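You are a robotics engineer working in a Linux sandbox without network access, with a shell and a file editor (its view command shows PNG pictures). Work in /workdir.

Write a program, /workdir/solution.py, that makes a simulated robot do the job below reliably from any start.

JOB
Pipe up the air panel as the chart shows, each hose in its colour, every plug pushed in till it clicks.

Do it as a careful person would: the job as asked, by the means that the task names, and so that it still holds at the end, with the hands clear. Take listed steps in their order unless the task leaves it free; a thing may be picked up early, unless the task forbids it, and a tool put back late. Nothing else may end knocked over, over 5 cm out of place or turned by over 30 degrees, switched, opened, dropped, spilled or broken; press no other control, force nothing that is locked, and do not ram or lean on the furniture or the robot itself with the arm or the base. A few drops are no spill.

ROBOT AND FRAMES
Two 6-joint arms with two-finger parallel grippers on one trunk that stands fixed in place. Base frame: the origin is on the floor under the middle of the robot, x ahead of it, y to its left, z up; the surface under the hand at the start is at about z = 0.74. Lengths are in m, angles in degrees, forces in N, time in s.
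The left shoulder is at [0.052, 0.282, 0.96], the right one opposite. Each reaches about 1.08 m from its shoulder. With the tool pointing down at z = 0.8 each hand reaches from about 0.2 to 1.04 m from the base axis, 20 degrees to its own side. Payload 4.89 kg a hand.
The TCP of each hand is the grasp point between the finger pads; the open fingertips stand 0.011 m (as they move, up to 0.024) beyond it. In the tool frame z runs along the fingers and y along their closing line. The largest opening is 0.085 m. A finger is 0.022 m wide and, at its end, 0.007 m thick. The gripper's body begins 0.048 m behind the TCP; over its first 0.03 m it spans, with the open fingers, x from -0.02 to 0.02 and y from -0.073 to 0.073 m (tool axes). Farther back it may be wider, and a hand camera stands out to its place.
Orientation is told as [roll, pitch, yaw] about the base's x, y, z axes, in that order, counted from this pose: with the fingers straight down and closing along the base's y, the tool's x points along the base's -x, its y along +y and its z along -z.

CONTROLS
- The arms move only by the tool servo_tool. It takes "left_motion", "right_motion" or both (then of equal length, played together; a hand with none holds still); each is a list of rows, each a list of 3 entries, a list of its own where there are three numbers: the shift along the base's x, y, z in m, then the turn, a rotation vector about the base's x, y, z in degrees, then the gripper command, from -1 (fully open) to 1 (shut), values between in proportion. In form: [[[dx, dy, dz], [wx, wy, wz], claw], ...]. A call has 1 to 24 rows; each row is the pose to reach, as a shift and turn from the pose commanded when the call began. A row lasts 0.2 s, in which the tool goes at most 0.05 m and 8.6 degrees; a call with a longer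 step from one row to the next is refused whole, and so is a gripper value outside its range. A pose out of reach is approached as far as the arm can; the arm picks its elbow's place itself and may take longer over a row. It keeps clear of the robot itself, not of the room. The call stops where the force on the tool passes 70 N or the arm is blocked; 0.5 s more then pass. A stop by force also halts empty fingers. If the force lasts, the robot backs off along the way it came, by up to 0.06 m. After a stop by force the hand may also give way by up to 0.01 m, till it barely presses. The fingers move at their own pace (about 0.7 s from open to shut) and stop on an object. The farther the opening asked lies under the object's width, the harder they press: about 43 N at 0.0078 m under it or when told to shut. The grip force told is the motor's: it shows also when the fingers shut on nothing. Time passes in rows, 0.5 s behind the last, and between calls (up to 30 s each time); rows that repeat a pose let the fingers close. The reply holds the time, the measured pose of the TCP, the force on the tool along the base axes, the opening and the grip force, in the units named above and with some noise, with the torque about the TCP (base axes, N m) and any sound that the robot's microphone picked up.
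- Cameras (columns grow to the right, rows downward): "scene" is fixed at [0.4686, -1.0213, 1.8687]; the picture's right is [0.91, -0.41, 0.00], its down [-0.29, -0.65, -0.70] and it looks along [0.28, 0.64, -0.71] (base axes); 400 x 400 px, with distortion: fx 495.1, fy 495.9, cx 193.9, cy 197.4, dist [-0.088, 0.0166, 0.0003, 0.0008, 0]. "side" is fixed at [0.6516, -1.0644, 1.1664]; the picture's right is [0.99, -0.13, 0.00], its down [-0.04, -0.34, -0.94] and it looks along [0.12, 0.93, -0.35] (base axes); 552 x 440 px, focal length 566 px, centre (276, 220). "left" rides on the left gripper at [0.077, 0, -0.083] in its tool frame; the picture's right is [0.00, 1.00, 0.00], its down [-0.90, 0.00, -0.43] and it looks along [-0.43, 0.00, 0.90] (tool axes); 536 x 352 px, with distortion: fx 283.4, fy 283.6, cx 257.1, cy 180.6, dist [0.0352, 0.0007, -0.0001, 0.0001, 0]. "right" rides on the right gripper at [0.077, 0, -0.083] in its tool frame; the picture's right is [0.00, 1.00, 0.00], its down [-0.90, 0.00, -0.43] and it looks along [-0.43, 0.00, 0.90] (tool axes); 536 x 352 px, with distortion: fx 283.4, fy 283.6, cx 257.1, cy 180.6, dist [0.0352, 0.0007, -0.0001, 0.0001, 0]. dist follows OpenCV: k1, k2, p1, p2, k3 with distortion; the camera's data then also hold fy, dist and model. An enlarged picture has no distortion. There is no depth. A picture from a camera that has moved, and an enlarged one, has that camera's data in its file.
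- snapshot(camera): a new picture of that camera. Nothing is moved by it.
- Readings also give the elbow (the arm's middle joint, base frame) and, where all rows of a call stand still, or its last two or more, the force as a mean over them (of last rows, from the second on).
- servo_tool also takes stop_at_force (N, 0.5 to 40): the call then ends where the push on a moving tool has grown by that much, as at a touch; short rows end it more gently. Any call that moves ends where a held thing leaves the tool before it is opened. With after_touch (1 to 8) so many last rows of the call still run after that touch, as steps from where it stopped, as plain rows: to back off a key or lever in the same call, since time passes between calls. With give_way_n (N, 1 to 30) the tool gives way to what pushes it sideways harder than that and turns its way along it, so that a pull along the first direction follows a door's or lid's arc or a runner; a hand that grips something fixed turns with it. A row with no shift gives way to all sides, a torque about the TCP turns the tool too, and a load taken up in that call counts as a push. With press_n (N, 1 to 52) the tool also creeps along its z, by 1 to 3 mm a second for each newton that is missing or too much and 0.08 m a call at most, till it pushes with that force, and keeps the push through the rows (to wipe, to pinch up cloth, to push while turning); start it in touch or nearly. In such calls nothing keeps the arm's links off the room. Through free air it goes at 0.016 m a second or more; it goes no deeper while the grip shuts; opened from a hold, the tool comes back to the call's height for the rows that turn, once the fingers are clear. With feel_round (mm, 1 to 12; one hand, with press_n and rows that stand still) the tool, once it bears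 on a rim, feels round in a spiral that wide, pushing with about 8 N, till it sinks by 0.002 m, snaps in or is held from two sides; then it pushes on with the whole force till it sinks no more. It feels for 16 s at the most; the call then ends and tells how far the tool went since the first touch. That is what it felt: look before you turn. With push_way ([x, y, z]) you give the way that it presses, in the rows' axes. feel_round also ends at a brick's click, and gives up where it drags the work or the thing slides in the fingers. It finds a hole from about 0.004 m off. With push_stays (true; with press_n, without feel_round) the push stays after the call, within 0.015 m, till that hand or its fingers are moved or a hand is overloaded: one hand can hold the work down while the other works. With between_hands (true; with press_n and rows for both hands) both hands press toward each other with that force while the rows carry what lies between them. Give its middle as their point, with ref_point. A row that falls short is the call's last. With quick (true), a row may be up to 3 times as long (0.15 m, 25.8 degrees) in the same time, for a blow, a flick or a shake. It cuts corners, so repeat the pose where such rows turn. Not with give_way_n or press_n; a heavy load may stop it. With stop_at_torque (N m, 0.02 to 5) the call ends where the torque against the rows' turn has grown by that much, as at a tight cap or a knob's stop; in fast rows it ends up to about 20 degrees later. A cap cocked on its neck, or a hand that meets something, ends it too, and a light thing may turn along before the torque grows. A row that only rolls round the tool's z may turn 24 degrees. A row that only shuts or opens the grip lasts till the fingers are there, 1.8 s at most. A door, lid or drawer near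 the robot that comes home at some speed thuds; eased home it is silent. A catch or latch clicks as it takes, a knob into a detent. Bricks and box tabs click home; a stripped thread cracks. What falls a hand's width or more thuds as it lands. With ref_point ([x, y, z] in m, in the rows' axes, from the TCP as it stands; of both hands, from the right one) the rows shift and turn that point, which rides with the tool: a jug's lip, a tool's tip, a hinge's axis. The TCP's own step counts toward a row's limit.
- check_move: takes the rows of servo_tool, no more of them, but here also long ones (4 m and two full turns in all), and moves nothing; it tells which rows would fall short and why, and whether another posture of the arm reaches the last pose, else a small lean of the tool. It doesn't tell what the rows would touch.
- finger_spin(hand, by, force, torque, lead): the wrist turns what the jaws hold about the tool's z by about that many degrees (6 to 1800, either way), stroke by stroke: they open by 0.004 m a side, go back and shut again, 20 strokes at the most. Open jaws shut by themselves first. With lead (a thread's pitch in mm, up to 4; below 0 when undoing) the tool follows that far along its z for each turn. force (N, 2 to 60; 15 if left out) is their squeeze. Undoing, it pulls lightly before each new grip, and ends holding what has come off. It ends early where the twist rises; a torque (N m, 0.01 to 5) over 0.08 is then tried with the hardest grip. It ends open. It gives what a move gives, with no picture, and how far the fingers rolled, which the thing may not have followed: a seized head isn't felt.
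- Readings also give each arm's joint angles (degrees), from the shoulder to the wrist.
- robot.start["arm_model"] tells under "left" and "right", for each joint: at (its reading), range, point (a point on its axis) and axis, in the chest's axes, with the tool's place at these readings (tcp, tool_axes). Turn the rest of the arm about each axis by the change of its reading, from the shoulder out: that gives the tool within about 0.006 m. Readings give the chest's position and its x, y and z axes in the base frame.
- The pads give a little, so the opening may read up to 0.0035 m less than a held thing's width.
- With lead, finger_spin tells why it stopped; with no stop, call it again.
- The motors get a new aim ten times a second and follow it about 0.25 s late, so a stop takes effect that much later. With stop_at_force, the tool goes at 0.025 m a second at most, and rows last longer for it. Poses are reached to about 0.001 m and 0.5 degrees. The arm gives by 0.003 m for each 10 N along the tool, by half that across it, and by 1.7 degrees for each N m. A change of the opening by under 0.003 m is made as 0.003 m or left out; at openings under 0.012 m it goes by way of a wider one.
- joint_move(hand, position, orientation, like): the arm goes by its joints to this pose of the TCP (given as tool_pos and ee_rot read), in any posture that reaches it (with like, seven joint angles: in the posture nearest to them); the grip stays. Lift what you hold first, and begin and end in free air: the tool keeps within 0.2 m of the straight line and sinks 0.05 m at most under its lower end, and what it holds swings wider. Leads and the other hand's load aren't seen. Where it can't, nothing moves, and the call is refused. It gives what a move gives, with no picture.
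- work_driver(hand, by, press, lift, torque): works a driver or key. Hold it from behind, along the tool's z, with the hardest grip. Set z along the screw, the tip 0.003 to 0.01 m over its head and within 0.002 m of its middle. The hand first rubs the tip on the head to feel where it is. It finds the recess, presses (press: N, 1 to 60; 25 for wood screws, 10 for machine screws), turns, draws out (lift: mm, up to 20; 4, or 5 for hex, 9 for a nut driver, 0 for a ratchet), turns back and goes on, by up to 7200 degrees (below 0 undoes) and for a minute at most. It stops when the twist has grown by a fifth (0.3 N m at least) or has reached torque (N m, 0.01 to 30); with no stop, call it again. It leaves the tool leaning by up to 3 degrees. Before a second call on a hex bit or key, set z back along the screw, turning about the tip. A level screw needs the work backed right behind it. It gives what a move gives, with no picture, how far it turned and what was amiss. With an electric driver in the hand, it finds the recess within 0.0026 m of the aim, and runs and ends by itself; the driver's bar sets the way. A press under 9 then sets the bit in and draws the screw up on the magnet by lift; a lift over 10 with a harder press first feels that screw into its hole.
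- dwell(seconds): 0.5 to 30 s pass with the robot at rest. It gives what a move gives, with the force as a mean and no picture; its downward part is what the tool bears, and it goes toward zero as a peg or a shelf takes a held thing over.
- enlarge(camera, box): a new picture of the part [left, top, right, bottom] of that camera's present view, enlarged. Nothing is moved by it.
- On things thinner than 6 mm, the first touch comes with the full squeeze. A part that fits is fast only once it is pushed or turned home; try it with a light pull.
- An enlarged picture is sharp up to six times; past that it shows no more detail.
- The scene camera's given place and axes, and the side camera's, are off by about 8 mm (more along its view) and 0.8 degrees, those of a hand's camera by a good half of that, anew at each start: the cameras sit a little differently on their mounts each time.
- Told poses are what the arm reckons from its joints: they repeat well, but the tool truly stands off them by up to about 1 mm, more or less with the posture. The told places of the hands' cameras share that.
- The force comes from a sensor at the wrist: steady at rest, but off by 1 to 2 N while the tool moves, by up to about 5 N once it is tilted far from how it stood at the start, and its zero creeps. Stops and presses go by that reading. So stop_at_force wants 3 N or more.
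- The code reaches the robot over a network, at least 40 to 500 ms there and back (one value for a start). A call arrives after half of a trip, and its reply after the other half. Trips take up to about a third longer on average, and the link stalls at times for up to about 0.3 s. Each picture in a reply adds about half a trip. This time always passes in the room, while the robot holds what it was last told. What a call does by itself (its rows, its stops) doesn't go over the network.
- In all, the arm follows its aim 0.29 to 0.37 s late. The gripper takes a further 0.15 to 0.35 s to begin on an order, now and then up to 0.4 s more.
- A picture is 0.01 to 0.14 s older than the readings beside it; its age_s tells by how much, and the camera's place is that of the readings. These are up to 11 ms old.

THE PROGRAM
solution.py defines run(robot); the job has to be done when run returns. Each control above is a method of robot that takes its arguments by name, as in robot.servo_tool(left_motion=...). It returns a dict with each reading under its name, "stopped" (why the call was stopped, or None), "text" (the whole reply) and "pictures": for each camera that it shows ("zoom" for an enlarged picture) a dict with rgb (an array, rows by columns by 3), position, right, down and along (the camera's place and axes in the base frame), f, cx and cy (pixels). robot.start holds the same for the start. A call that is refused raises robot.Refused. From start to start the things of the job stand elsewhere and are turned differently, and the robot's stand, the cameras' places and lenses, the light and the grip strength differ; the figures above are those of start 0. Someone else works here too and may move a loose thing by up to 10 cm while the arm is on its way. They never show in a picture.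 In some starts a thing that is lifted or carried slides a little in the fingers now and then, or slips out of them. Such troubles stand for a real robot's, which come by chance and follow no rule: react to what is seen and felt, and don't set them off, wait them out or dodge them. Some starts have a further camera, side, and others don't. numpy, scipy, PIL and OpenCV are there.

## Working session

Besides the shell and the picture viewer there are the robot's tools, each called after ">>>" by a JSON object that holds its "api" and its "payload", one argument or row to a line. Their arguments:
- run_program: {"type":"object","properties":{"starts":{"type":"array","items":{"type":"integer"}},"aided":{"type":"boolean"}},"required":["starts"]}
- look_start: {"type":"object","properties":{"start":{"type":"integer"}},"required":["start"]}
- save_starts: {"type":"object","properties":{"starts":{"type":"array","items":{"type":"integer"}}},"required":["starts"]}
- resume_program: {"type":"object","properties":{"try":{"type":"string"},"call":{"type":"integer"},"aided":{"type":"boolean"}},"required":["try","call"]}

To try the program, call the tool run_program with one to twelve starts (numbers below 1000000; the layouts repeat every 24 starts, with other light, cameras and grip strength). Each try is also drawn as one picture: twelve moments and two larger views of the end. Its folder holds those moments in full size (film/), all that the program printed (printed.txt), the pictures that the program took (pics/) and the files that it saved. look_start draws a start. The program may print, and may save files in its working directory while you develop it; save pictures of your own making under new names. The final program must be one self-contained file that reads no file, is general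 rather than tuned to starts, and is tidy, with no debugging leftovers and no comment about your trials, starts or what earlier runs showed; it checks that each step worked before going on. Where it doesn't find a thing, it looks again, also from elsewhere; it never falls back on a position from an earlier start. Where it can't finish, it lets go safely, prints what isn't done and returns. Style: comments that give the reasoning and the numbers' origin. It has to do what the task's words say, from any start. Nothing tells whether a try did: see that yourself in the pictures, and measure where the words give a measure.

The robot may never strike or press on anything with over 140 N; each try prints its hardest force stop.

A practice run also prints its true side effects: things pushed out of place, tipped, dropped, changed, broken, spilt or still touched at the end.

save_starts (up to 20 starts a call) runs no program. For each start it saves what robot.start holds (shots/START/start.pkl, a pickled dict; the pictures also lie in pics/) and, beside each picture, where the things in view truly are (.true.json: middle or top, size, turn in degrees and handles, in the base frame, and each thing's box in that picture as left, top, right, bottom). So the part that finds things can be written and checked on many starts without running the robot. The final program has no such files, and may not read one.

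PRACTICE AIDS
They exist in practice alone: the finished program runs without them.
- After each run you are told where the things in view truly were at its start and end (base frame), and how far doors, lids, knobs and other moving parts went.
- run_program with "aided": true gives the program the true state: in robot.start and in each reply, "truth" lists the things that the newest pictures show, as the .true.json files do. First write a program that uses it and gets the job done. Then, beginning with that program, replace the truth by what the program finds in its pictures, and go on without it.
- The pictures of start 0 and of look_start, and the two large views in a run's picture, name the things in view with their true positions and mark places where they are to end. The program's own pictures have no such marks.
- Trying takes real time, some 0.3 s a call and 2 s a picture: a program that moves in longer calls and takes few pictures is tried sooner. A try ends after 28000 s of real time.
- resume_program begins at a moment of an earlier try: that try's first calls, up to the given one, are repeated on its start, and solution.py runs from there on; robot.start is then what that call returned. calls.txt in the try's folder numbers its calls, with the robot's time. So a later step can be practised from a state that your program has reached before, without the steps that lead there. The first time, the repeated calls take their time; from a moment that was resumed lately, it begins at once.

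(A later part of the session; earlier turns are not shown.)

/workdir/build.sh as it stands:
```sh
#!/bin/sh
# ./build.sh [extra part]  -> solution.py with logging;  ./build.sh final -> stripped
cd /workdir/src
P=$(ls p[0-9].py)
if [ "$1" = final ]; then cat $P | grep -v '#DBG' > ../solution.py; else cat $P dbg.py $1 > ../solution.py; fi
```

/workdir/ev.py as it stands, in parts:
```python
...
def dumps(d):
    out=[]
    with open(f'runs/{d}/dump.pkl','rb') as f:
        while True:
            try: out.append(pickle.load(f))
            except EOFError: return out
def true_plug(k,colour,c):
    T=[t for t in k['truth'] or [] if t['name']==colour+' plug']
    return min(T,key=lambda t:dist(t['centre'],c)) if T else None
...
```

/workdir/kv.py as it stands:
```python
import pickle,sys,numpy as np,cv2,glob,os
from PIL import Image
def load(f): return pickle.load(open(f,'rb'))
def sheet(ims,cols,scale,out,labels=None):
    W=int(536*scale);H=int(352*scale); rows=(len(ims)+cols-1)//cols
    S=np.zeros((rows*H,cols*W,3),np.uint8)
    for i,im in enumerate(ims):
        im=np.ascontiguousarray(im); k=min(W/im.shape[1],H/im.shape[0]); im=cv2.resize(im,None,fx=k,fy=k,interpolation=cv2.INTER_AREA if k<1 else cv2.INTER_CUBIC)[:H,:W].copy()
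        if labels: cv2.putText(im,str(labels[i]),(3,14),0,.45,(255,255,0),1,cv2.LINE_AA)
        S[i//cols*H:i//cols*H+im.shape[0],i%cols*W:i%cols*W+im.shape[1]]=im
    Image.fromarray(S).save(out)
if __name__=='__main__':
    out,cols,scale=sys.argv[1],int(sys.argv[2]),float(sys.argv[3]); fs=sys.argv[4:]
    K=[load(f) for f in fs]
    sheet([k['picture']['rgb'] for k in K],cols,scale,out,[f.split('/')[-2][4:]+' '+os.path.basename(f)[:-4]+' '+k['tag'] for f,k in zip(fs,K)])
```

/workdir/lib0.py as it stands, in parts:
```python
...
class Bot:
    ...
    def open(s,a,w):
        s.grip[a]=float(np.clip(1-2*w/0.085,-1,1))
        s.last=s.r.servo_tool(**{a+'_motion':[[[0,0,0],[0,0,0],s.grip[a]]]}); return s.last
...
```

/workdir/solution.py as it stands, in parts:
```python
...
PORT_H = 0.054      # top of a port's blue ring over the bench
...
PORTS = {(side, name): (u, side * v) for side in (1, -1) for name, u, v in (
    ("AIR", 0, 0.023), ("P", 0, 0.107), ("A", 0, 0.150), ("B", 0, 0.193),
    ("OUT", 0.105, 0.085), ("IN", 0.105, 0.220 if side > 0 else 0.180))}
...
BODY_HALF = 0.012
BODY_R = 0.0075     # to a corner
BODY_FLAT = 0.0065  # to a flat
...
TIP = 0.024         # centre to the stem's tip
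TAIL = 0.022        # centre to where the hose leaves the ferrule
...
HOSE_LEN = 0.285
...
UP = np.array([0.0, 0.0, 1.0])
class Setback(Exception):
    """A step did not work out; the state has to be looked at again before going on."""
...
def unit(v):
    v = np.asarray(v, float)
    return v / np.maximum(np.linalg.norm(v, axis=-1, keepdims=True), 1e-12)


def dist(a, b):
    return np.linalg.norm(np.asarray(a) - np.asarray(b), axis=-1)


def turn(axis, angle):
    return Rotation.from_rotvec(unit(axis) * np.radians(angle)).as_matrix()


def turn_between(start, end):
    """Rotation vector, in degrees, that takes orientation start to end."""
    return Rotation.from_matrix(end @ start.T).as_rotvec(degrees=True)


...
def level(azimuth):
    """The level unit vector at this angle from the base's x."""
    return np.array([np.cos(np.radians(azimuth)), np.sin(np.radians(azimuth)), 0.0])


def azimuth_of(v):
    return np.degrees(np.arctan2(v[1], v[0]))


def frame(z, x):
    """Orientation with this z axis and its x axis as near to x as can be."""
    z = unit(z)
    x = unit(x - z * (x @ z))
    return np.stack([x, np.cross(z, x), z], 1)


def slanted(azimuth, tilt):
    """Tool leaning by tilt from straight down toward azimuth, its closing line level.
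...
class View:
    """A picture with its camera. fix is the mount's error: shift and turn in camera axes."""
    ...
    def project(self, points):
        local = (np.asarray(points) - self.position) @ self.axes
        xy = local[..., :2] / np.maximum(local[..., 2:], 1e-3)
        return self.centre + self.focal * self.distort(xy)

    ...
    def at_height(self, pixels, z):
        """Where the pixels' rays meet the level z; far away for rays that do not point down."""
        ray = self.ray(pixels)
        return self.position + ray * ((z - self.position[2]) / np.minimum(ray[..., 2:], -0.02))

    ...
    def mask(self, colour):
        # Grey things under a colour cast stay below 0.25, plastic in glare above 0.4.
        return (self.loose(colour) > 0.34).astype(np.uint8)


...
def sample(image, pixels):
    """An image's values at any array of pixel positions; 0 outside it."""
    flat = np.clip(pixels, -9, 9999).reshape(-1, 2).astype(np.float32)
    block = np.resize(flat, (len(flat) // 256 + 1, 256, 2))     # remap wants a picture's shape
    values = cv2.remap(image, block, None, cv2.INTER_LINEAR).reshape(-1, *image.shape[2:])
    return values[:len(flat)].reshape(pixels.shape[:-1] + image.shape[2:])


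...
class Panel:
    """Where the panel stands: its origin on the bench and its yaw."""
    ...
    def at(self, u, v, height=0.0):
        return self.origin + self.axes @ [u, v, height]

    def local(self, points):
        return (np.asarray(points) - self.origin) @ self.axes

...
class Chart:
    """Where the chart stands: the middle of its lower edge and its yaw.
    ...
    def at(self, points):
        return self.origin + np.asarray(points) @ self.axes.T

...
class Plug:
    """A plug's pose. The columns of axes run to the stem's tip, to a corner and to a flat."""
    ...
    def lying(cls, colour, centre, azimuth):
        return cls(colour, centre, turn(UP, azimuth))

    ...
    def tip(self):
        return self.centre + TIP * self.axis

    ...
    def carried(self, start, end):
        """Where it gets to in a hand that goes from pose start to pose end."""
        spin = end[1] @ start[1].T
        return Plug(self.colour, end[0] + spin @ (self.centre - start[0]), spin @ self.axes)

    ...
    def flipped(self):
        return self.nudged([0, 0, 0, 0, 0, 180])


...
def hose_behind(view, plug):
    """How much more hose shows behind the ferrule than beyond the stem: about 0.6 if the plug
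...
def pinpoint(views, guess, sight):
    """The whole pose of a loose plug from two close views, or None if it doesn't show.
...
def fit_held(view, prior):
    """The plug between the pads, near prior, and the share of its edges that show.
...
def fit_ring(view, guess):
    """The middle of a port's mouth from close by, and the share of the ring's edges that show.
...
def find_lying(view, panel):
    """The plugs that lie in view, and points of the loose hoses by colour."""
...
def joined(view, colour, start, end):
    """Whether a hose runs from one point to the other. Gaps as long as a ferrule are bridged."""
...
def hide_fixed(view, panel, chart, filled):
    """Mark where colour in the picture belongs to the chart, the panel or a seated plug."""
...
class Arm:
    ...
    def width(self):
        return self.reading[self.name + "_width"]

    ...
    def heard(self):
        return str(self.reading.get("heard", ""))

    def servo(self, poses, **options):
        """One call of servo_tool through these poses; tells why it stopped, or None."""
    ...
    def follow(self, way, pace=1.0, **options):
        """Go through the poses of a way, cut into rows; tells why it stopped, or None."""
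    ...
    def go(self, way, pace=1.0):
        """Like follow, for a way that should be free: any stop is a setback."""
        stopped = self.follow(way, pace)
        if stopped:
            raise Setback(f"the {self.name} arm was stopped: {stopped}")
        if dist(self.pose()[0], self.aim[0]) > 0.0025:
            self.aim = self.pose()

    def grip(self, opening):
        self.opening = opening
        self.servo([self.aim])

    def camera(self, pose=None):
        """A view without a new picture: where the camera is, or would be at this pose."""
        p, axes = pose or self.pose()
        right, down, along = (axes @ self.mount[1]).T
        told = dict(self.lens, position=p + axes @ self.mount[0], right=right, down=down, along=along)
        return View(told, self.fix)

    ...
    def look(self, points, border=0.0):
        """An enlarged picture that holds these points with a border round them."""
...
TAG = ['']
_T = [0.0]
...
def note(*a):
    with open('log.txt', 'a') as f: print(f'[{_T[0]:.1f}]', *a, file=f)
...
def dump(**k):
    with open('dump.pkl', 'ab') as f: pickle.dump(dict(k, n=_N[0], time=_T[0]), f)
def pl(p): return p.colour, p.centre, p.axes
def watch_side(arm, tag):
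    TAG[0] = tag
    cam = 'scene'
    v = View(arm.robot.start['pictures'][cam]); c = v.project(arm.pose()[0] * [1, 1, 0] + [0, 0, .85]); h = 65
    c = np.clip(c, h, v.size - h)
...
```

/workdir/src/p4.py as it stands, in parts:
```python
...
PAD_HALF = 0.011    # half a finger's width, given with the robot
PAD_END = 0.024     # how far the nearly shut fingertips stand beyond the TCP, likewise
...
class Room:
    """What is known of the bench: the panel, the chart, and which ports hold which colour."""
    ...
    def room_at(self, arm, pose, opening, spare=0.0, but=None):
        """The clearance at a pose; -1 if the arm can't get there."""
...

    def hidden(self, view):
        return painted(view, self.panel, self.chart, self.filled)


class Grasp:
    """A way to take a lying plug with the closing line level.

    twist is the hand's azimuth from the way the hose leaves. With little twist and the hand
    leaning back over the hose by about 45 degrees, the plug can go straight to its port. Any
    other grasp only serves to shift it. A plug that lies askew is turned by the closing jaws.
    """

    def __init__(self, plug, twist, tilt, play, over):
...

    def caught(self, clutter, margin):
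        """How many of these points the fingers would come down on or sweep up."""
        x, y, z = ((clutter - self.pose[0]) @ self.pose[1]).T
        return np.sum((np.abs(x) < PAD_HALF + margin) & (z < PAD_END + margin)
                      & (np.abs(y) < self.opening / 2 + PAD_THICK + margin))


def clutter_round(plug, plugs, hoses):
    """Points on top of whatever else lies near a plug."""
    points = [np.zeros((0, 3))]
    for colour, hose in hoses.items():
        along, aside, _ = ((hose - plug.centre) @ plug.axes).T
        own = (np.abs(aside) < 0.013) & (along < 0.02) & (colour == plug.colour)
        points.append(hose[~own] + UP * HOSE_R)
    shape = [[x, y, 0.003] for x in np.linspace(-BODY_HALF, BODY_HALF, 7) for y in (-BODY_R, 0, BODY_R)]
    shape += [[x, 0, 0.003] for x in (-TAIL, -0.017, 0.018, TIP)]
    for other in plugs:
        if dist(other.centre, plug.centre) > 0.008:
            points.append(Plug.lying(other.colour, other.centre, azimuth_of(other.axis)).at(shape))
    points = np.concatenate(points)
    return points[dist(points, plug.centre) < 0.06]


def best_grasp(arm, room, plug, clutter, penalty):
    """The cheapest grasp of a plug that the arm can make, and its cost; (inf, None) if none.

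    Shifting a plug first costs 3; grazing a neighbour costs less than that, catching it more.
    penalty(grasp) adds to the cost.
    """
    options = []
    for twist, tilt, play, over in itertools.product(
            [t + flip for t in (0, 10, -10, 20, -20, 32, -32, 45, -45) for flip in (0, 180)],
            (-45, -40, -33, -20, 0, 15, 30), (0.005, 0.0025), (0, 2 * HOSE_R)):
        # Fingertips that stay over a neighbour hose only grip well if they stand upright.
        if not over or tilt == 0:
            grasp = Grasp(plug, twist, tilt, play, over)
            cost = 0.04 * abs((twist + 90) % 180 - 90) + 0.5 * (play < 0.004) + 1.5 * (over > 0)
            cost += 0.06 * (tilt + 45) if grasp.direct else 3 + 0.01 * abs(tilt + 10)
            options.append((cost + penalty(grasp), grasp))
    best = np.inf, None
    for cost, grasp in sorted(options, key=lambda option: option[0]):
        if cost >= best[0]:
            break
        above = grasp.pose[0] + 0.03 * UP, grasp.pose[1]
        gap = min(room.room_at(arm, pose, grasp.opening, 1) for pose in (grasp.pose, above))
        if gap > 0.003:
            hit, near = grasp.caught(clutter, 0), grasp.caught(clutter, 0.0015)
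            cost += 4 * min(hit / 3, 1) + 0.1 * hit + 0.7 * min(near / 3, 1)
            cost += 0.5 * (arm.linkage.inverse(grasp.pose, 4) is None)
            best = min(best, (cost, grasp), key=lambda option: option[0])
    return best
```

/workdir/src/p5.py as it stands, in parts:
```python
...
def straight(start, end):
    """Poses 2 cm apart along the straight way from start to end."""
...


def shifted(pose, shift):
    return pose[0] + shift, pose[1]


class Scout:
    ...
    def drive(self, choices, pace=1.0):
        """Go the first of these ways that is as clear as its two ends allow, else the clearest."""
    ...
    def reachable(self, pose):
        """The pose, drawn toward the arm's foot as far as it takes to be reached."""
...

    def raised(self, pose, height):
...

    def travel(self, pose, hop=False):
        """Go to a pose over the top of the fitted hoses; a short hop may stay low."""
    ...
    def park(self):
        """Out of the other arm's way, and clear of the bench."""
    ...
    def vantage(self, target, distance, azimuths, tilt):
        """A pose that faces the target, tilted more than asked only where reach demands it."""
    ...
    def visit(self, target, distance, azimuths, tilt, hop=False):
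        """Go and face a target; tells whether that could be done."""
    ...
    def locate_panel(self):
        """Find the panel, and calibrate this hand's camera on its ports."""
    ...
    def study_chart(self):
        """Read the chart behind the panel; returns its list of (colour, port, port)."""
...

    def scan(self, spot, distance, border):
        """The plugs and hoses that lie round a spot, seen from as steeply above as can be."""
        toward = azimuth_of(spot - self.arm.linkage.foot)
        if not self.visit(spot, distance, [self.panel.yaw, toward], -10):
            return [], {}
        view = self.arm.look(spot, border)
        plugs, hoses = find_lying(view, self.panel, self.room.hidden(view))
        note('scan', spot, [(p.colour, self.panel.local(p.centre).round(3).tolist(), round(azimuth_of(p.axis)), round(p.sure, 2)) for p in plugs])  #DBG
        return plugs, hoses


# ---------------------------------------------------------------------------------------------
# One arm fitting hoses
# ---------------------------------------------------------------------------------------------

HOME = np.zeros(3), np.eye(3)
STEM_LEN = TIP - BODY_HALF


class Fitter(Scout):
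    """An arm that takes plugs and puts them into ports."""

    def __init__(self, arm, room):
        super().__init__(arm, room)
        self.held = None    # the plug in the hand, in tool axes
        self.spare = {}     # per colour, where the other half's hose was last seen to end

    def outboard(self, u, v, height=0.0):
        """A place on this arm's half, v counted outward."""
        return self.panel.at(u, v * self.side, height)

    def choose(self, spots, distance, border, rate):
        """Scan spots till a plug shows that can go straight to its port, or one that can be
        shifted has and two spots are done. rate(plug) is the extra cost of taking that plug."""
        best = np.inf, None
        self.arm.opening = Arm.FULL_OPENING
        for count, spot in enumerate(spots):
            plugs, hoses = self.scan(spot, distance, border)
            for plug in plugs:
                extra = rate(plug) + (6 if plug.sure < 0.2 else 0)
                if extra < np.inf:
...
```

```bash
cd /workdir; python3 - <<'E'
s=open('src/p4.py').read()
s=s.replace('''
    def hidden(self, view):
        return painted(view, self.panel, self.chart, self.filled)
''','''
    def veiled(self, view):
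        return hide_fixed(view, self.panel, self.chart, self.filled)
''')
a=s.index("class Grasp:")
b=s.index("    def caught(")
s=s[:a]+'''def between_pads(plug, width):
    """A plug (in tool axes) as jaws of this width must hold it: square to their closing line,
    and across its flats (13 mm) or its corners (15 mm)."""
    axis, closing = unit(plug.axis * [1, 0, 1]), np.array([0.0, 1.0, 0.0])
    axes = np.stack([axis, closing, np.cross(axis, closing)], 1) @ turn([1, 0, 0], 30 * (width < 0.0141))
    return Plug(plug.colour, plug.centre * [1, 0, 1], axes)


class Grasp:
    """A way to take a loose plug from its two sides.

    twist is the hand's azimuth from the way the hose leaves, and tilt the hand's as for a level
    plug. With little twist and the hand leaning back over the hose by about 45 degrees, the plug
    can go straight to its port. Any other grasp only serves to shift it. A plug that lies askew
    is turned by the closing jaws. play is the room beside each pad, and over keeps the
    fingertips higher.
    """

    def __init__(self, plug, floor, twist, tilt, play, over):
        self.plug, self.twist, self.tilt = plug, twist, tilt
        skew = np.radians(abs((twist + 90) % 180 - 90))
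        self.opening = 2 * (BODY_R * np.cos(skew) + BODY_HALF * np.sin(skew) + play)
        self.direct = abs(twist) <= 20 and tilt <= -32 and not over
        self.azimuth = azimuth_of(-plug.axis) + twist
        axes = slanted(self.azimuth, tilt)
        # The fingertips' lowest part goes beside the body's middle, 6 mm under its axis. For
        # plugging in it goes 4 mm farther back, so that no finger reaches past the body.
        p = 0.004 * self.direct * level(self.azimuth) - axes @ [PAD_HALF * np.clip(tilt / 45, -1, 1), 0, PAD_END]
        p[2] = over - 0.006 - self.lowest(axes)
        pitch = turn(np.cross(UP, plug.axis), plug.pitch())
        p, axes = plug.centre + pitch @ p, pitch @ axes
        p[2] = max(p[2], floor + 0.0005 - self.lowest(axes))
        self.pose, self.up = (p, axes), pitch @ UP

    @staticmethod
    def lowest(axes):
        return min((axes @ [x, 0, PAD_END])[2] for x in (-PAD_HALF, PAD_HALF))

    def backed(self, distance):
        return self.pose[0] + distance * self.up, self.pose[1]

'''+s[b:]
s=s.replace("def best_grasp(arm, room, plug, clutter, penalty):","def best_grasp(arm, room, plug, clutter):")
s=s.replace('''
    penalty(grasp) adds to the cost.
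    """
    options = []
''','''
    """
    options, floor = [], room.panel.floor(plug.centre)
''')
s=s.replace("grasp = Grasp(plug, twist, tilt, play, over)","grasp = Grasp(plug, floor, twist, tilt, play, over)")
s=s.replace("options.append((cost + penalty(grasp), grasp))","options.append((cost, grasp))")
s=s.replace('''        above = grasp.pose[0] + 0.03 * UP, grasp.pose[1]
        gap = min(room.room_at(arm, pose, grasp.opening, 1) for pose in (grasp.pose, above))
''','''        gap = min(room.room_at(arm, grasp.backed(d), grasp.opening, 1) for d in (0, 0.03))
''')
s=s.replace("        if dist(other.centre, plug.centre) > 0.008:\n","        if other.colour != plug.colour or dist(other.centre, plug.centre) > 0.013:\n")
open('src/p4.py','w').write(s)

s=open('src/p5.py').read()
a=s.index("    def scan(self")
s=s[:a]+'''    def scan(self, spot, distance, border):
        """A view of a spot from as steeply above as can be; None if there is no such pose."""
        self.arm.opening = Arm.FULL_OPENING     # keeps the fingers at the picture's corners
        toward = azimuth_of(spot - self.arm.linkage.foot)
        if not self.visit(spot, distance, [self.panel.yaw, toward], -10):
            return None
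        return self.room.veiled(self.arm.look(spot, border))

    def examine(self, plug, sight, azimuth):
        """Measure a plug from close by. Returns it and points of what lies round it.

        Two views from 0.1 apart give its height and pitch too: it may lie on another hose, or
        be held up at the back by its own.
        """
        arm = self.arm
        arm.opening = 0.07
        for distance in (0.2, 0.3):
            middle = self.vantage(plug.centre, distance, [azimuth, self.panel.yaw], -20)
            poses = [self.reachable(shifted(middle, d * middle[1][:, 1])) for d in (-0.05, 0.05)] if middle else []
            if poses and min(self.room.room_at(arm, pose, arm.opening) for pose in poses) > 0.012:
                break
        else:
            raise Setback("the plug can't be seen from close by")
        views = []
        for pose in poses:
            self.travel(pose, hop=bool(views))
            views.append(self.room.veiled(arm.look([plug.centre, plug.centre + 0.03 * sight], 0.048)))
        seen = pinpoint(views, plug, sight)
        if seen is None:
            raise Setback("the plug is not where it was seen")
        floor = self.panel.floor(seen.centre)
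        if abs(seen.centre[2] - floor - BODY_FLAT) < 0.0015 and abs(seen.pitch()) < 4:
            seen = Plug.lying(seen.colour, [*seen.centre[:2], floor + BODY_FLAT], azimuth_of(seen.axis))
        # Seen from one side, a raised plug seems to lie beside its true place.
        view = views[-1]
        seeming = Plug.lying(seen.colour, view.at_height(view.project(seen.centre), floor + BODY_FLAT), azimuth_of(seen.axis))
        return seen, clutter_round(seeming, *find_lying(view, self.panel))


# ---------------------------------------------------------------------------------------------
# One arm fitting hoses
# ---------------------------------------------------------------------------------------------

HOME = np.zeros(3), np.eye(3)
STEM_LEN = TIP - BODY_HALF
GRIPPED = 0.0115, 0.0165    # a body's 13 to 15 mm, with what the pads give


class Fitter(Scout):
    """An arm that takes plugs and puts them into ports."""

    def __init__(self, arm, room):
        super().__init__(arm, room)
        self.held = None    # the plug in the hand, in tool axes
        self.laid = False   # whether the hose in work was last put down beside the panel
        self.failed = []    # where taking a plug has gone wrong

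    def outboard(self, u, v, height=0.0):
        """A place on this arm's half, v counted outward."""
        return self.panel.at(u, v * self.side, height)

    def trail_end(self, key):
        """Where a hose's loose end should lie once the other is in this port: outward of it, in
        line with the lane between the two rows of ports."""
        return self.outboard(0.05, abs(PORTS[key][1]) + 0.255)

    def done_beyond(self, colour):
        """Whether the other half has its hose of this colour already."""
        return any(key[0] != self.side and held == colour for key, held in self.room.filled.items())

    # Taking a plug -----------------------------------------------------------------------------

    def choose(self, colour, spots, distance, border, rate):
        """Scan spots for the plug that is best to take; returns it, the line of sight it was
        seen on and the hand's azimuth. rate(view, plug) is the extra cost of taking a plug.

        The longer the search, the costlier a plug it settles for.
        """
        best = np.inf, None
        for spot, enough in zip(spots, itertools.chain([0.7, 4], itertools.repeat(7))):
            view = self.scan(spot, distance, border)
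            plugs, hoses = find_lying(view, self.panel) if view else ([], {})
            note('scan', spot, [(p.colour, self.panel.local(p.centre).round(3).tolist(), round(azimuth_of(p.axis)), bool(p.doubtful)) for p in plugs])  #DBG
            for plug in plugs:
                extra = rate(view, plug) if plug.colour == colour else np.inf
                if extra < np.inf:
                    cost, grasp = best_grasp(self.arm, self.room, plug, clutter_round(plug, plugs, hoses))
                    # A plug that seems out of reach among the fixtures may in fact lie on them.
                    cost = min(cost, 15) + extra + 2.5 * sum(dist(plug.centre, p) < 0.03 for p in self.failed)
                    note('option', plug.centre, round(cost, 2), grasp and (grasp.twist, grasp.tilt, grasp.direct))  #DBG
                    if cost < best[0]:
                        best = cost, (plug, unit(view.position - plug.centre),
                                      grasp.azimuth if grasp else self.panel.yaw)
            if best[0] < enough:
                break
        if best[1] is None:
            raise Setback("no plug of its colour was found")
        return best[1]

    def choose_hose(self, colour):
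        """Either end of this half's loose hose of a colour."""
        def rate(view, plug):
            # A hose lies nearly straight, so its middle is half its length behind a plug. One
            # that lies on the other half is left to the other arm, unless there is no other.
            middle = self.panel.local(plug.centre - plug.axis * (HOSE_LEN / 2 + TAIL))[1] * self.side
            foreign = middle < 0 and not self.done_beyond(colour)
            return 3 * plug.doubtful + foreign * (10 - 30 * middle)

        TAG[0] = 'survey ' + colour  #DBG
        places = [(0.24, 0.42), (0.24, 0.10), (0.02, 0.46), (0.02, 0.14), (0.42, 0.55), (0.2, 0.68), (0.2, -0.2)]
        if self.laid:
            places.insert(0, places.pop(2))
        return self.choose(colour, [self.outboard(*place) for place in places], 0.40, 0.15, rate)

    def choose_end(self, colour, anchor):
        """The loose end of the hose that hangs on the port anchor."""
        top = self.panel.port(anchor) + UP * (BODY_HALF + TAIL)

        def rate(view, plug):
            # A raised plug seems farther off than it is; 0.04 allows for that.
            if dist(plug.centre, top) > HOSE_LEN + TAIL + 0.04:
                return np.inf
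            if joined(view, colour, plug.centre, top):
                return 0
            # Where the hose can't be traced, a plug near the middle may be the other half's.
            alone = self.done_beyond(colour) or self.panel.local(plug.centre)[1] * self.side > 0.17
            return 5 if alone else np.inf

        TAG[0] = 'end ' + colour  #DBG
        foot = self.panel.at(*PORTS[anchor])
        spots = [foot + 0.15 * level(self.panel.yaw + a * self.side) for a in (80, 20, -40, -100, 160)]
        return self.choose(colour, spots, 0.38, 0.15, rate)

    def take(self, plug, sight, azimuth):
        """Grip a plug and lift it a little; tells whether it can go straight to its port."""
        arm = self.arm
        TAG[0] = 'close ' + plug.colour  #DBG
        self.failed.append(plug.centre)
        seen, clutter = self.examine(plug, sight, azimuth)
        cost, grasp = best_grasp(arm, self.room, seen, clutter)
        if grasp is None:
            raise Setback("the plug can't be reached")
        note('grasp', self.panel.local(seen.centre), round(azimuth_of(seen.axis)), round(seen.pitch()), 'moved', seen.centre - plug.centre, round(cost, 2), grasp.twist, grasp.tilt, round(grasp.opening, 3), grasp.direct)  #DBG
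        dump(kind='grasp', plug=pl(seen), pose=grasp.pose)  #DBG
        arm.opening = grasp.opening
        self.travel(grasp.backed(0.03), hop=True)
        arm.go([grasp.backed(0.016)])
        arm.follow([grasp.pose], stop_at_force=5)
        note('down', arm.pose()[0] - grasp.pose[0])  #DBG
        if (arm.pose()[0] - grasp.pose[0]) @ grasp.up > 0.0055:
            raise Setback("the fingers came down on something")
        arm.grip(0)
        if not GRIPPED[0] < arm.width() < GRIPPED[1]:
            raise Setback(f"the fingers shut to {arm.width() * 1000:.0f} mm, which is no plug")
        self.held = seen.carried(arm.pose(), HOME)
        arm.go([shifted(arm.aim, 0.02 * UP)], 0.5)
        TAG[0] = 'held'  #DBG
        self.measure(may_be_reversed=True)
        self.failed.pop()
        return self.fit_to_plug_in()

    def plug(self):
        """The held plug in the base frame."""
        return self.held.carried(HOME, self.arm.pose())

    def measure(self, may_be_reversed=False):
        """Find how the plug sits between the pads now."""
        self.held = between_pads(self.held, self.arm.width())
        prior = self.plug()
        view = self.arm.look(prior.at([[-TAIL - 0.002, 0, 0], [TIP, 0, 0]]), 0.007)
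        if may_be_reversed and hose_behind(view, prior) < -0.12:
            prior = prior.flipped()
        plug, share = fit_held(view, prior)
        note('measure', round(share, 2), (plug.centre - prior.centre) @ prior.axes * 1000, turn_between(prior.axes, plug.axes) @ prior.axes, 'w', self.arm.width(), 'behind', round(hose_behind(view, plug), 2))  #DBG
        dump(kind='measure', plug=pl(plug), share=share)  #DBG
        if share < 0.35:
            raise Setback("the plug does not show between the fingers")
        self.held = plug.carried(self.arm.pose(), HOME)

    def slant(self):
        """The angle from the fingers' direction to the held plug's, toward the camera."""
        return np.degrees(np.arctan2(self.held.axis[0], self.held.axis[2]))

    def fit_to_plug_in(self):
        """Whether the plug sits so that it can be pushed home: at a slant that keeps the hand
        off the panel, with the pads over enough of the body and not far past its front."""
        pad = np.array([[x, 0, PAD_END] for x in (-PAD_HALF, PAD_HALF)]) - self.held.centre
        body = self.held.centre + np.outer(np.arange(-0.0115, 0.012, 0.001), self.held.axis)
        covered_mm = np.sum((np.abs(body[:, 0]) < PAD_HALF) & (body[:, 2] < PAD_END))
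        note('hold', 'slant', round(self.slant()), 'covered', covered_mm, 'past', round(((pad @ self.held.axis).max() - BODY_HALF) * 1000, 1))  #DBG
        return 28 < self.slant() < 64 and covered_mm >= 5 and (pad @ self.held.axis).max() < BODY_HALF + 0.006

    # Carrying it -------------------------------------------------------------------------------

    def heading(self):
        """The hand's azimuth, as slanted takes it."""
        return azimuth_of(np.cross(self.arm.aim[1][:, 1], UP))

    def holding(self, azimuth, pitch, centre):
        """The pose that has the held plug's centre there, its stem pitch degrees below level and
        its hose leaving toward azimuth."""
        if self.slant() > 0:
            axes = slanted(azimuth, self.slant() - 90 + pitch)
        else:
            axes = slanted(azimuth + 180, self.slant() + 90 - pitch)
        return centre - axes @ self.held.centre, axes

    def over_port(self, azimuth, mouth, height):
        """The pose that stands the held plug with its tip so high over a port's mouth."""
        _, axes = self.holding(azimuth, 90, mouth)
        return mouth + UP * height - axes @ self.held.tip(), axes

    def approach(self, key, azimuths):
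        """The first of these azimuths from which the held plug can be pushed home there."""
        azimuths = self.panel.yaw + self.side * np.array(azimuths)
        gaps = [min(self.room.room_at(self.arm, self.over_port(azimuth, self.panel.port(key), height), 0.026, 2, key)
                    for height in (-STEM_LEN, 0.06)) for azimuth in azimuths]
        note('approach', key, np.round(gaps, 4))  #DBG
        best = np.argmax(np.minimum(gaps, 0.008))
        if gaps[best] < 0.001:
            raise Setback("the plug sits so that it can't be brought to its port")
        return azimuths[best]

    def lift_clear(self):
        """Lift the held plug till the hose's other end hangs free, and stand the hand upright."""
        start = self.arm.aim
        up = self.raised(start, 0.18)
        top = self.raised((start[0], slanted(self.heading(), 0)), 0.37)
        self.drive([straight(start, up) + [top], [up, top]], 0.7)

    def trail(self, key, azimuth):
        """Bring a hanging hose's upper plug to its port, and so lay the rest of it out.

        The hose bows over from the upright plug and hangs 0.1 ahead of it, which is allowed for
        so that its end lands in line with the lane. Dragging it in low stretches it out.
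        """
        u, v = np.abs(PORTS[key])
        far = self.outboard(u - 0.04, v + 0.34) + 0.1 * (level(self.panel.yaw) - level(azimuth))
        high = self.raised((far, slanted(azimuth, 0)), 0.37)
        self.drive([[high, self.holding(azimuth, 90, far + 0.31 * UP)]], 0.7)
        watch_side(self.arm, 'hang')  #DBG
        low = PORT_H + TIP + 0.018
        way = [far + 0.23 * UP, self.outboard(u - 0.025, v + 0.27, 0.15), self.outboard(u, v + 0.16, low),
               self.outboard(u, v, low)]
        self.drive([[self.holding(azimuth, 90, point + rise * UP) for point in way] for rise in (0, 0.05)], 0.5)

    def near_anchor(self, anchor, toward):
        """A point for the held plug that leaves the hose slack: a pull of 8 N unseats the plug
        at its other end."""
        port = self.panel.port(anchor)
        return port + 0.16 * unit((toward - port) * [1, 1, 0]) + 0.12 * UP

    def bring_round(self, anchor, key, azimuth):
        """Bring a hose's second plug over its port."""
        start = self.arm.aim
        hub = self.near_anchor(anchor, start[0])
        over = self.panel.port(key) + (TIP + 0.06) * UP
        self.drive([straight(start, shifted(start, 0.04 * UP))
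                    + [self.holding(self.heading(), 40, hub + rise * UP),
                       self.holding(azimuth, 70, (hub + over) / 2 + (0.02 + rise) * UP),
                       self.holding(azimuth, 90, over)] for rise in (0, 0.04)], 0.6)

    def lay_down(self, anchor):
        """Lay the held plug where it can be taken straight to a port, its hose drawn out behind."""
        arm, start = self.arm, self.arm.aim
        if anchor is None:
            self.lift_clear()
            spot, azimuth = self.outboard(0.0, 0.40), self.panel.yaw + 50 * self.side
            first = []
            points = [spot + out * level(azimuth) + high * UP for out, high in ((0.30, 0.35), (0.29, 0.28), (0.18, 0.14))]
        else:
            spot, azimuth = self.trail_end(anchor), self.panel.yaw - 90 * self.side
            first = straight(start, shifted(start, 0.04 * UP))
            points = [self.near_anchor(anchor, toward) for toward in (start[0], spot)]
        spot[2] = self.panel.floor(spot) + BODY_FLAT
        down = self.holding(azimuth, 0, spot)
        upright = slanted(azimuth + 180 * (self.slant() < 0), 0)
        self.drive([first + [self.reachable((point, upright)) for point in points] + [shifted(down, 0.03 * UP)]], 0.6)
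        arm.follow([shifted(down, -0.002 * UP)], stop_at_force=4)
        arm.grip(0.026)
        self.held, self.laid = None, anchor is None
        arm.go([shifted(arm.aim, 0.04 * UP)], 0.6)

    # Plugging it in ----------------------------------------------------------------------------

    def line_up(self, key, azimuth):
        """Stand the held plug's tip 7 mm over the port's mouth; returns where the mouth is.

        Plug and ring are measured from one pose, so errors in the camera's place drop out.
        """
        arm, port = self.arm, self.panel.port(key)
        TAG[0] = f'port {key}'  #DBG
        mouth = port
        arm.go([self.over_port(azimuth, mouth, 0.010)], 0.5)
        for _ in range(3):
            self.measure()
            if (not self.fit_to_plug_in()
                    or self.room.room_at(arm, self.over_port(azimuth, port, -STEM_LEN), 0.026, but=key) < 0):
                raise Setback("the plug has slid so that it can't be pushed home")
            view = arm.look(port, 0.018)
            seen, share = fit_ring(view, port)
            note('ring', (seen - port) @ turn(UP, azimuth) * 1000, round(share, 2))  #DBG
            dump(kind='ring', seen=seen, port=port, share=share, azimuth=azimuth)  #DBG
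            if share > 0.5:
                # The ring's size tells its distance only about as well as the calibration does.
                sight = unit(seen - view.position)
                mouth = seen - 0.5 * sight * ((seen - port) @ sight)
            wanted = self.over_port(azimuth, mouth, 0.007)
            miss = dist(wanted[0], arm.pose()[0])
            swing = np.linalg.norm(turn_between(wanted[1], arm.pose()[1]))
            arm.go([wanted], 0.5)
            if miss < 0.007 and swing < 7:
                break
        return mouth

    def press(self, distance):
        """Push the held plug down by at most so far; tells whether it clicked.

        The catch takes about 14 N, and push fits up to 30. Under that push the arm gives by up
        to 7 mm and a weak grip lets the plug creep, so a harder push goes a little farther.
        """
        for force, more in ((22, distance + 0.006), (34, 0.006)):
            self.arm.follow([shifted(self.arm.aim, -UP * more)], stop_at_force=force)
            note('push', force, self.plug().tip()[2] - self.panel.bench - PORT_H, self.arm.heard(), self.arm.width(), self.arm.reading[self.arm.name + '_finger_force'])  #DBG
            if "snap" in self.arm.heard():
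                return True
            if self.arm.width() < GRIPPED[0]:
                break
        return False

    def push_home(self, key, azimuth):
        """Put the held plug into a port and push till it clicks."""
        arm = self.arm

        def depth():
            return mouth[2] - self.plug().tip()[2]

        for _ in range(3):
            mouth = self.line_up(key, azimuth)
            # The stem slides in for 5 mm with under 7 N; a hard push on the rim would throw it
            # out of the fingers. So it is tried gently, and felt for if it bears on the rim.
            arm.follow([self.over_port(azimuth, mouth, -0.007)], stop_at_force=7)
            note('probe', depth(), (self.plug().tip() - mouth) @ turn(UP, azimuth) * 1000, (arm.force() @ turn(UP, azimuth)).round(1))  #DBG
            if depth() < 0.0028:
                arm.servo([arm.aim] * 2, press_n=9, push_way=[0, 0, -1], feel_round=4)
                note('felt', depth(), (self.plug().tip() - mouth) @ turn(UP, azimuth) * 1000)  #DBG
            if "snap" in arm.heard() or (depth() > 0.0028 and self.press(STEM_LEN - depth())):
                return
            if arm.width() < GRIPPED[0]:
                raise Setback("the plug slipped out of the fingers")
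            arm.follow([shifted(arm.aim, UP * (depth() + 0.010))], stop_at_force=12)
        raise Setback("the plug did not click")

    def let_go(self):
        """Open a little, and draw the fingers back the way they point."""
        self.arm.grip(0.026)
        self.held = None
        self.arm.go([shifted(self.arm.aim, 0.02 * UP - 0.06 * self.arm.aim[1][:, 2])], 0.6)

    def stands_in(self, view, key, colour):
        """Whether the picture shows a plug of this colour standing in the port."""
        points = self.panel.port(key) + np.outer(np.linspace(0.004, 0.018, 8), UP)
        return np.mean(sample(view.mask(colour), view.project(points))) > 0.6

    def plug_in(self, key, azimuth):
        colour = self.held.colour
        self.push_home(key, azimuth)
        self.room.filled[key] = colour
        self.let_go()
        TAG[0] = 'seated'  #DBG
        if not self.stands_in(self.arm.look(self.panel.port(key) + BODY_HALF * UP, 0.04), key, colour):
            note('NOT SEEN SEATED')  #DBG

    def inspect(self):
        TAG[0] = 'inspect'  #DBG
        self.arm.opening = Arm.FULL_OPENING
        self.visit(self.outboard(0.04, 0.12, PORT_H), 0.33, [self.panel.yaw], 35)
        for key in PORTS:
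            if key[0] == self.side:
                TAG[0] = f'inspect {key}'  #DBG
                self.arm.look(self.panel.port(key) + BODY_HALF * UP, 0.03)

    # A whole hose ------------------------------------------------------------------------------

    def fit_first(self, colour, key):
        direct = self.take(*self.choose_hose(colour))
        self.laid = False
        if not direct:
            return self.lay_down(None)
        azimuth = self.approach(key, (0, -20, 20, -40, -60))
        self.lift_clear()
        self.trail(key, azimuth)
        self.plug_in(key, azimuth)

    def fit_second(self, colour, anchor, key):
        if not self.take(*self.choose_end(colour, anchor)):
            return self.lay_down(anchor)
        # From the outer side, where the ports are still empty and the hose is ahead of the hand.
        azimuth = self.approach(key, (-90, -75, -105, -60, -45) if PORTS[key][0] > 0 else (-65, -50, -30, 0))
        self.bring_round(anchor, key, azimuth)
        self.plug_in(key, azimuth)

    def recover(self, anchor):
        """After a setback, get the hand empty and free."""
        arm = self.arm
        if self.held is not None and arm.width() > GRIPPED[0]:
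            try:
                return self.lay_down(anchor)
            except Setback as setback:
                note('SETBACK in recovery', setback)  #DBG
                pass
        self.held = None
        arm.grip(max(0.026, arm.width()))
        arm.follow([self.reachable(shifted(arm.aim, 0.04 * UP))], 0.6)

    def fit_hose(self, colour, first, second):
        self.failed = []
        for _ in range(10):
            anchor = first if first in self.room.filled else None
            try:
                if anchor is None:
                    self.fit_first(colour, first)
                elif second not in self.room.filled:
                    self.fit_second(colour, first, second)
                else:
                    return
            except Setback as setback:
                print(f"{colour} hose to {second[1] if anchor else first[1]}: {setback}")
                note('SETBACK', setback)  #DBG
                watch_side(self.arm, 'setback')  #DBG
                self.recover(anchor)


# ---------------------------------------------------------------------------------------------
# The job
# ---------------------------------------------------------------------------------------------

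def run(robot):
    room = Room()
    fitters = [Fitter(Arm(robot, name), room) for name in ("right", "left")]
    fitters[1].park()
    wiring = None
    for fitter in fitters:
        fitter.locate_panel()
        wiring = wiring or fitter.study_chart()
        # Each hose starts in the front row, and the innermost go first, so that the hand never
        # has to reach across a fitted one.
        hoses = [(colour, *sorted(ends, key=lambda key: np.abs(PORTS[key]).tolist())) for colour, *ends in wiring]
        for colour, first, second in sorted(hoses, key=lambda hose: abs(PORTS[hose[1]][1])):
            if first[0] == fitter.side:
                fitter.fit_hose(colour, first, second)
        fitter.inspect()
        fitter.park()
    print("filled", len(room.filled), "time", _T[0])  #DBG
'''
open('src/p5.py','w').write(s)
E
./build.sh; cat > t14.py <<'E'
from ev import *
import solution,time
solution.note=print
d='011_start0'; D=dumps(d); cal=[e for e in D if e['kind']=='cal'][0]; ch=[e for e in D if e['kind']=='chart'][0]
room=Room(); room.panel=Panel(cal['origin'],cal['yaw']); room.chart=Chart(ch['origin'],ch['yaw']); room.filled={(-1,'AIR'):'blue'}
class Fake:
    def __init__(s,n): s.start=pickle.load(open(f'shots/{n}/start.pkl','rb'))
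arm=Arm(Fake(0),'right')
for a,b in [(13,15),(35,36),(7,8),(41,42)]:
    V=[room.veiled(View(k['picture'],k['fix'])) for k in (load(f'runs/{d}/k{n:03d}.pkl') for n in (a,b))]
    pl_,ho=find_lying(V[0],room.panel); print([(p.colour,p.centre,p.doubtful) for p in pl_])
    k=load(f'runs/{d}/k{b:03d}.pkl'); p=[p for p in pl_ if p.colour in k['tag']][0]; t=time.time()
    s=pinpoint(V,p,unit(V[0].position-p.centre)); print(time.time()-t, s and (s.centre+.006*s.axis), true_plug(k,p.colour,p.centre))
    if s:
        c,g=best_grasp(arm,room,s,clutter_round(s,*find_lying(V[1],room.panel))); print(c,g and (g.twist,g.tilt,g.pose[0]), g and between_pads(s.carried(g.pose,HOME),.015).centre)
    print(joined(V[0],p.colour,p.centre,room.panel.port((-1,'AIR'))))
E
python3 t14.py
```

```text
[('blue', array([ 0.7745, -0.2931,  0.7516]), np.False_), ('blue', array([ 0.7759, -0.3523,  0.7522]), np.False_)]
0.0322418212890625 None {'name': 'blue plug', 'centre': [0.773, -0.358, 0.766], 'size': [0.013, 0.015, 0.036], 'yaw': 127.0, 'tilt': 57, 'foot_top_z': [0.75, 0.783]}
False
[('blue', array([ 0.6929, -0.381 ,  0.7522]), np.False_), ('green', array([ 0.7857, -0.4242,  0.7463]), np.False_)]
pinpoint [ 0.7845 -0.4246  0.7505] -91 16.1 miss 0.54 behind 0.66 fill 0.88
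0.2284398078918457 [ 0.7843 -0.4304  0.7488] {'name': 'green plug', 'centre': [0.785, -0.432, 0.748], 'size': [0.013, 0.015, 0.036], 'yaw': 170.0, 'tilt': 75, 'foot_top_z': [0.734, 0.762]}
0.0 (0, -45, array([ 0.7846, -0.4172,  0.7721])) [-0.0039 -0.      0.0226]
False
[('blue', array([ 0.9065, -0.4785,  0.7462]), np.False_), ('green', array([ 0.9467, -0.538 ,  0.7462]), np.False_), ('orange', array([ 0.8545, -0.442 ,  0.7462]), np.False_)]
pinpoint [ 0.9062 -0.4778  0.7472] -89 1.1 miss 0.23 behind 0.55 fill 0.88
0.17171144485473633 [ 0.9063 -0.4838  0.747 ] {'name': 'blue plug', 'centre': [0.907, -0.485, 0.746], 'size': [0.013, 0.015, 0.036], 'yaw': 176.0, 'tilt': 90, 'foot_top_z': [0.74, 0.753]}
0.0 (0, -45, array([ 0.9059, -0.4649,  0.7662])) [-0.0039  0.      0.0226]
False
[('green', array([ 0.8376, -0.4228,  0.7461]), np.False_), ('orange', array([ 0.8534, -0.4443,  0.7463]), np.False_), ('orange', array([ 0.8621, -0.4143,  0.7459]), np.True_)]
pinpoint [ 0.8361 -0.4208  0.7509] -67 7.0 miss 0.61 behind 0.55 fill 0.88
0.23308897018432617 [ 0.8384 -0.4263  0.7501] {'name': 'green plug', 'centre': [0.839, -0.427, 0.748], 'size': [0.013, 0.015, 0.036], 'yaw': -170.0, 'tilt': 76, 'foot_top_z': [0.734, 0.762]}
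0.0 (0, -45, array([ 0.8319, -0.4109,  0.7711])) [-0.0039  0.      0.0226]
False
```

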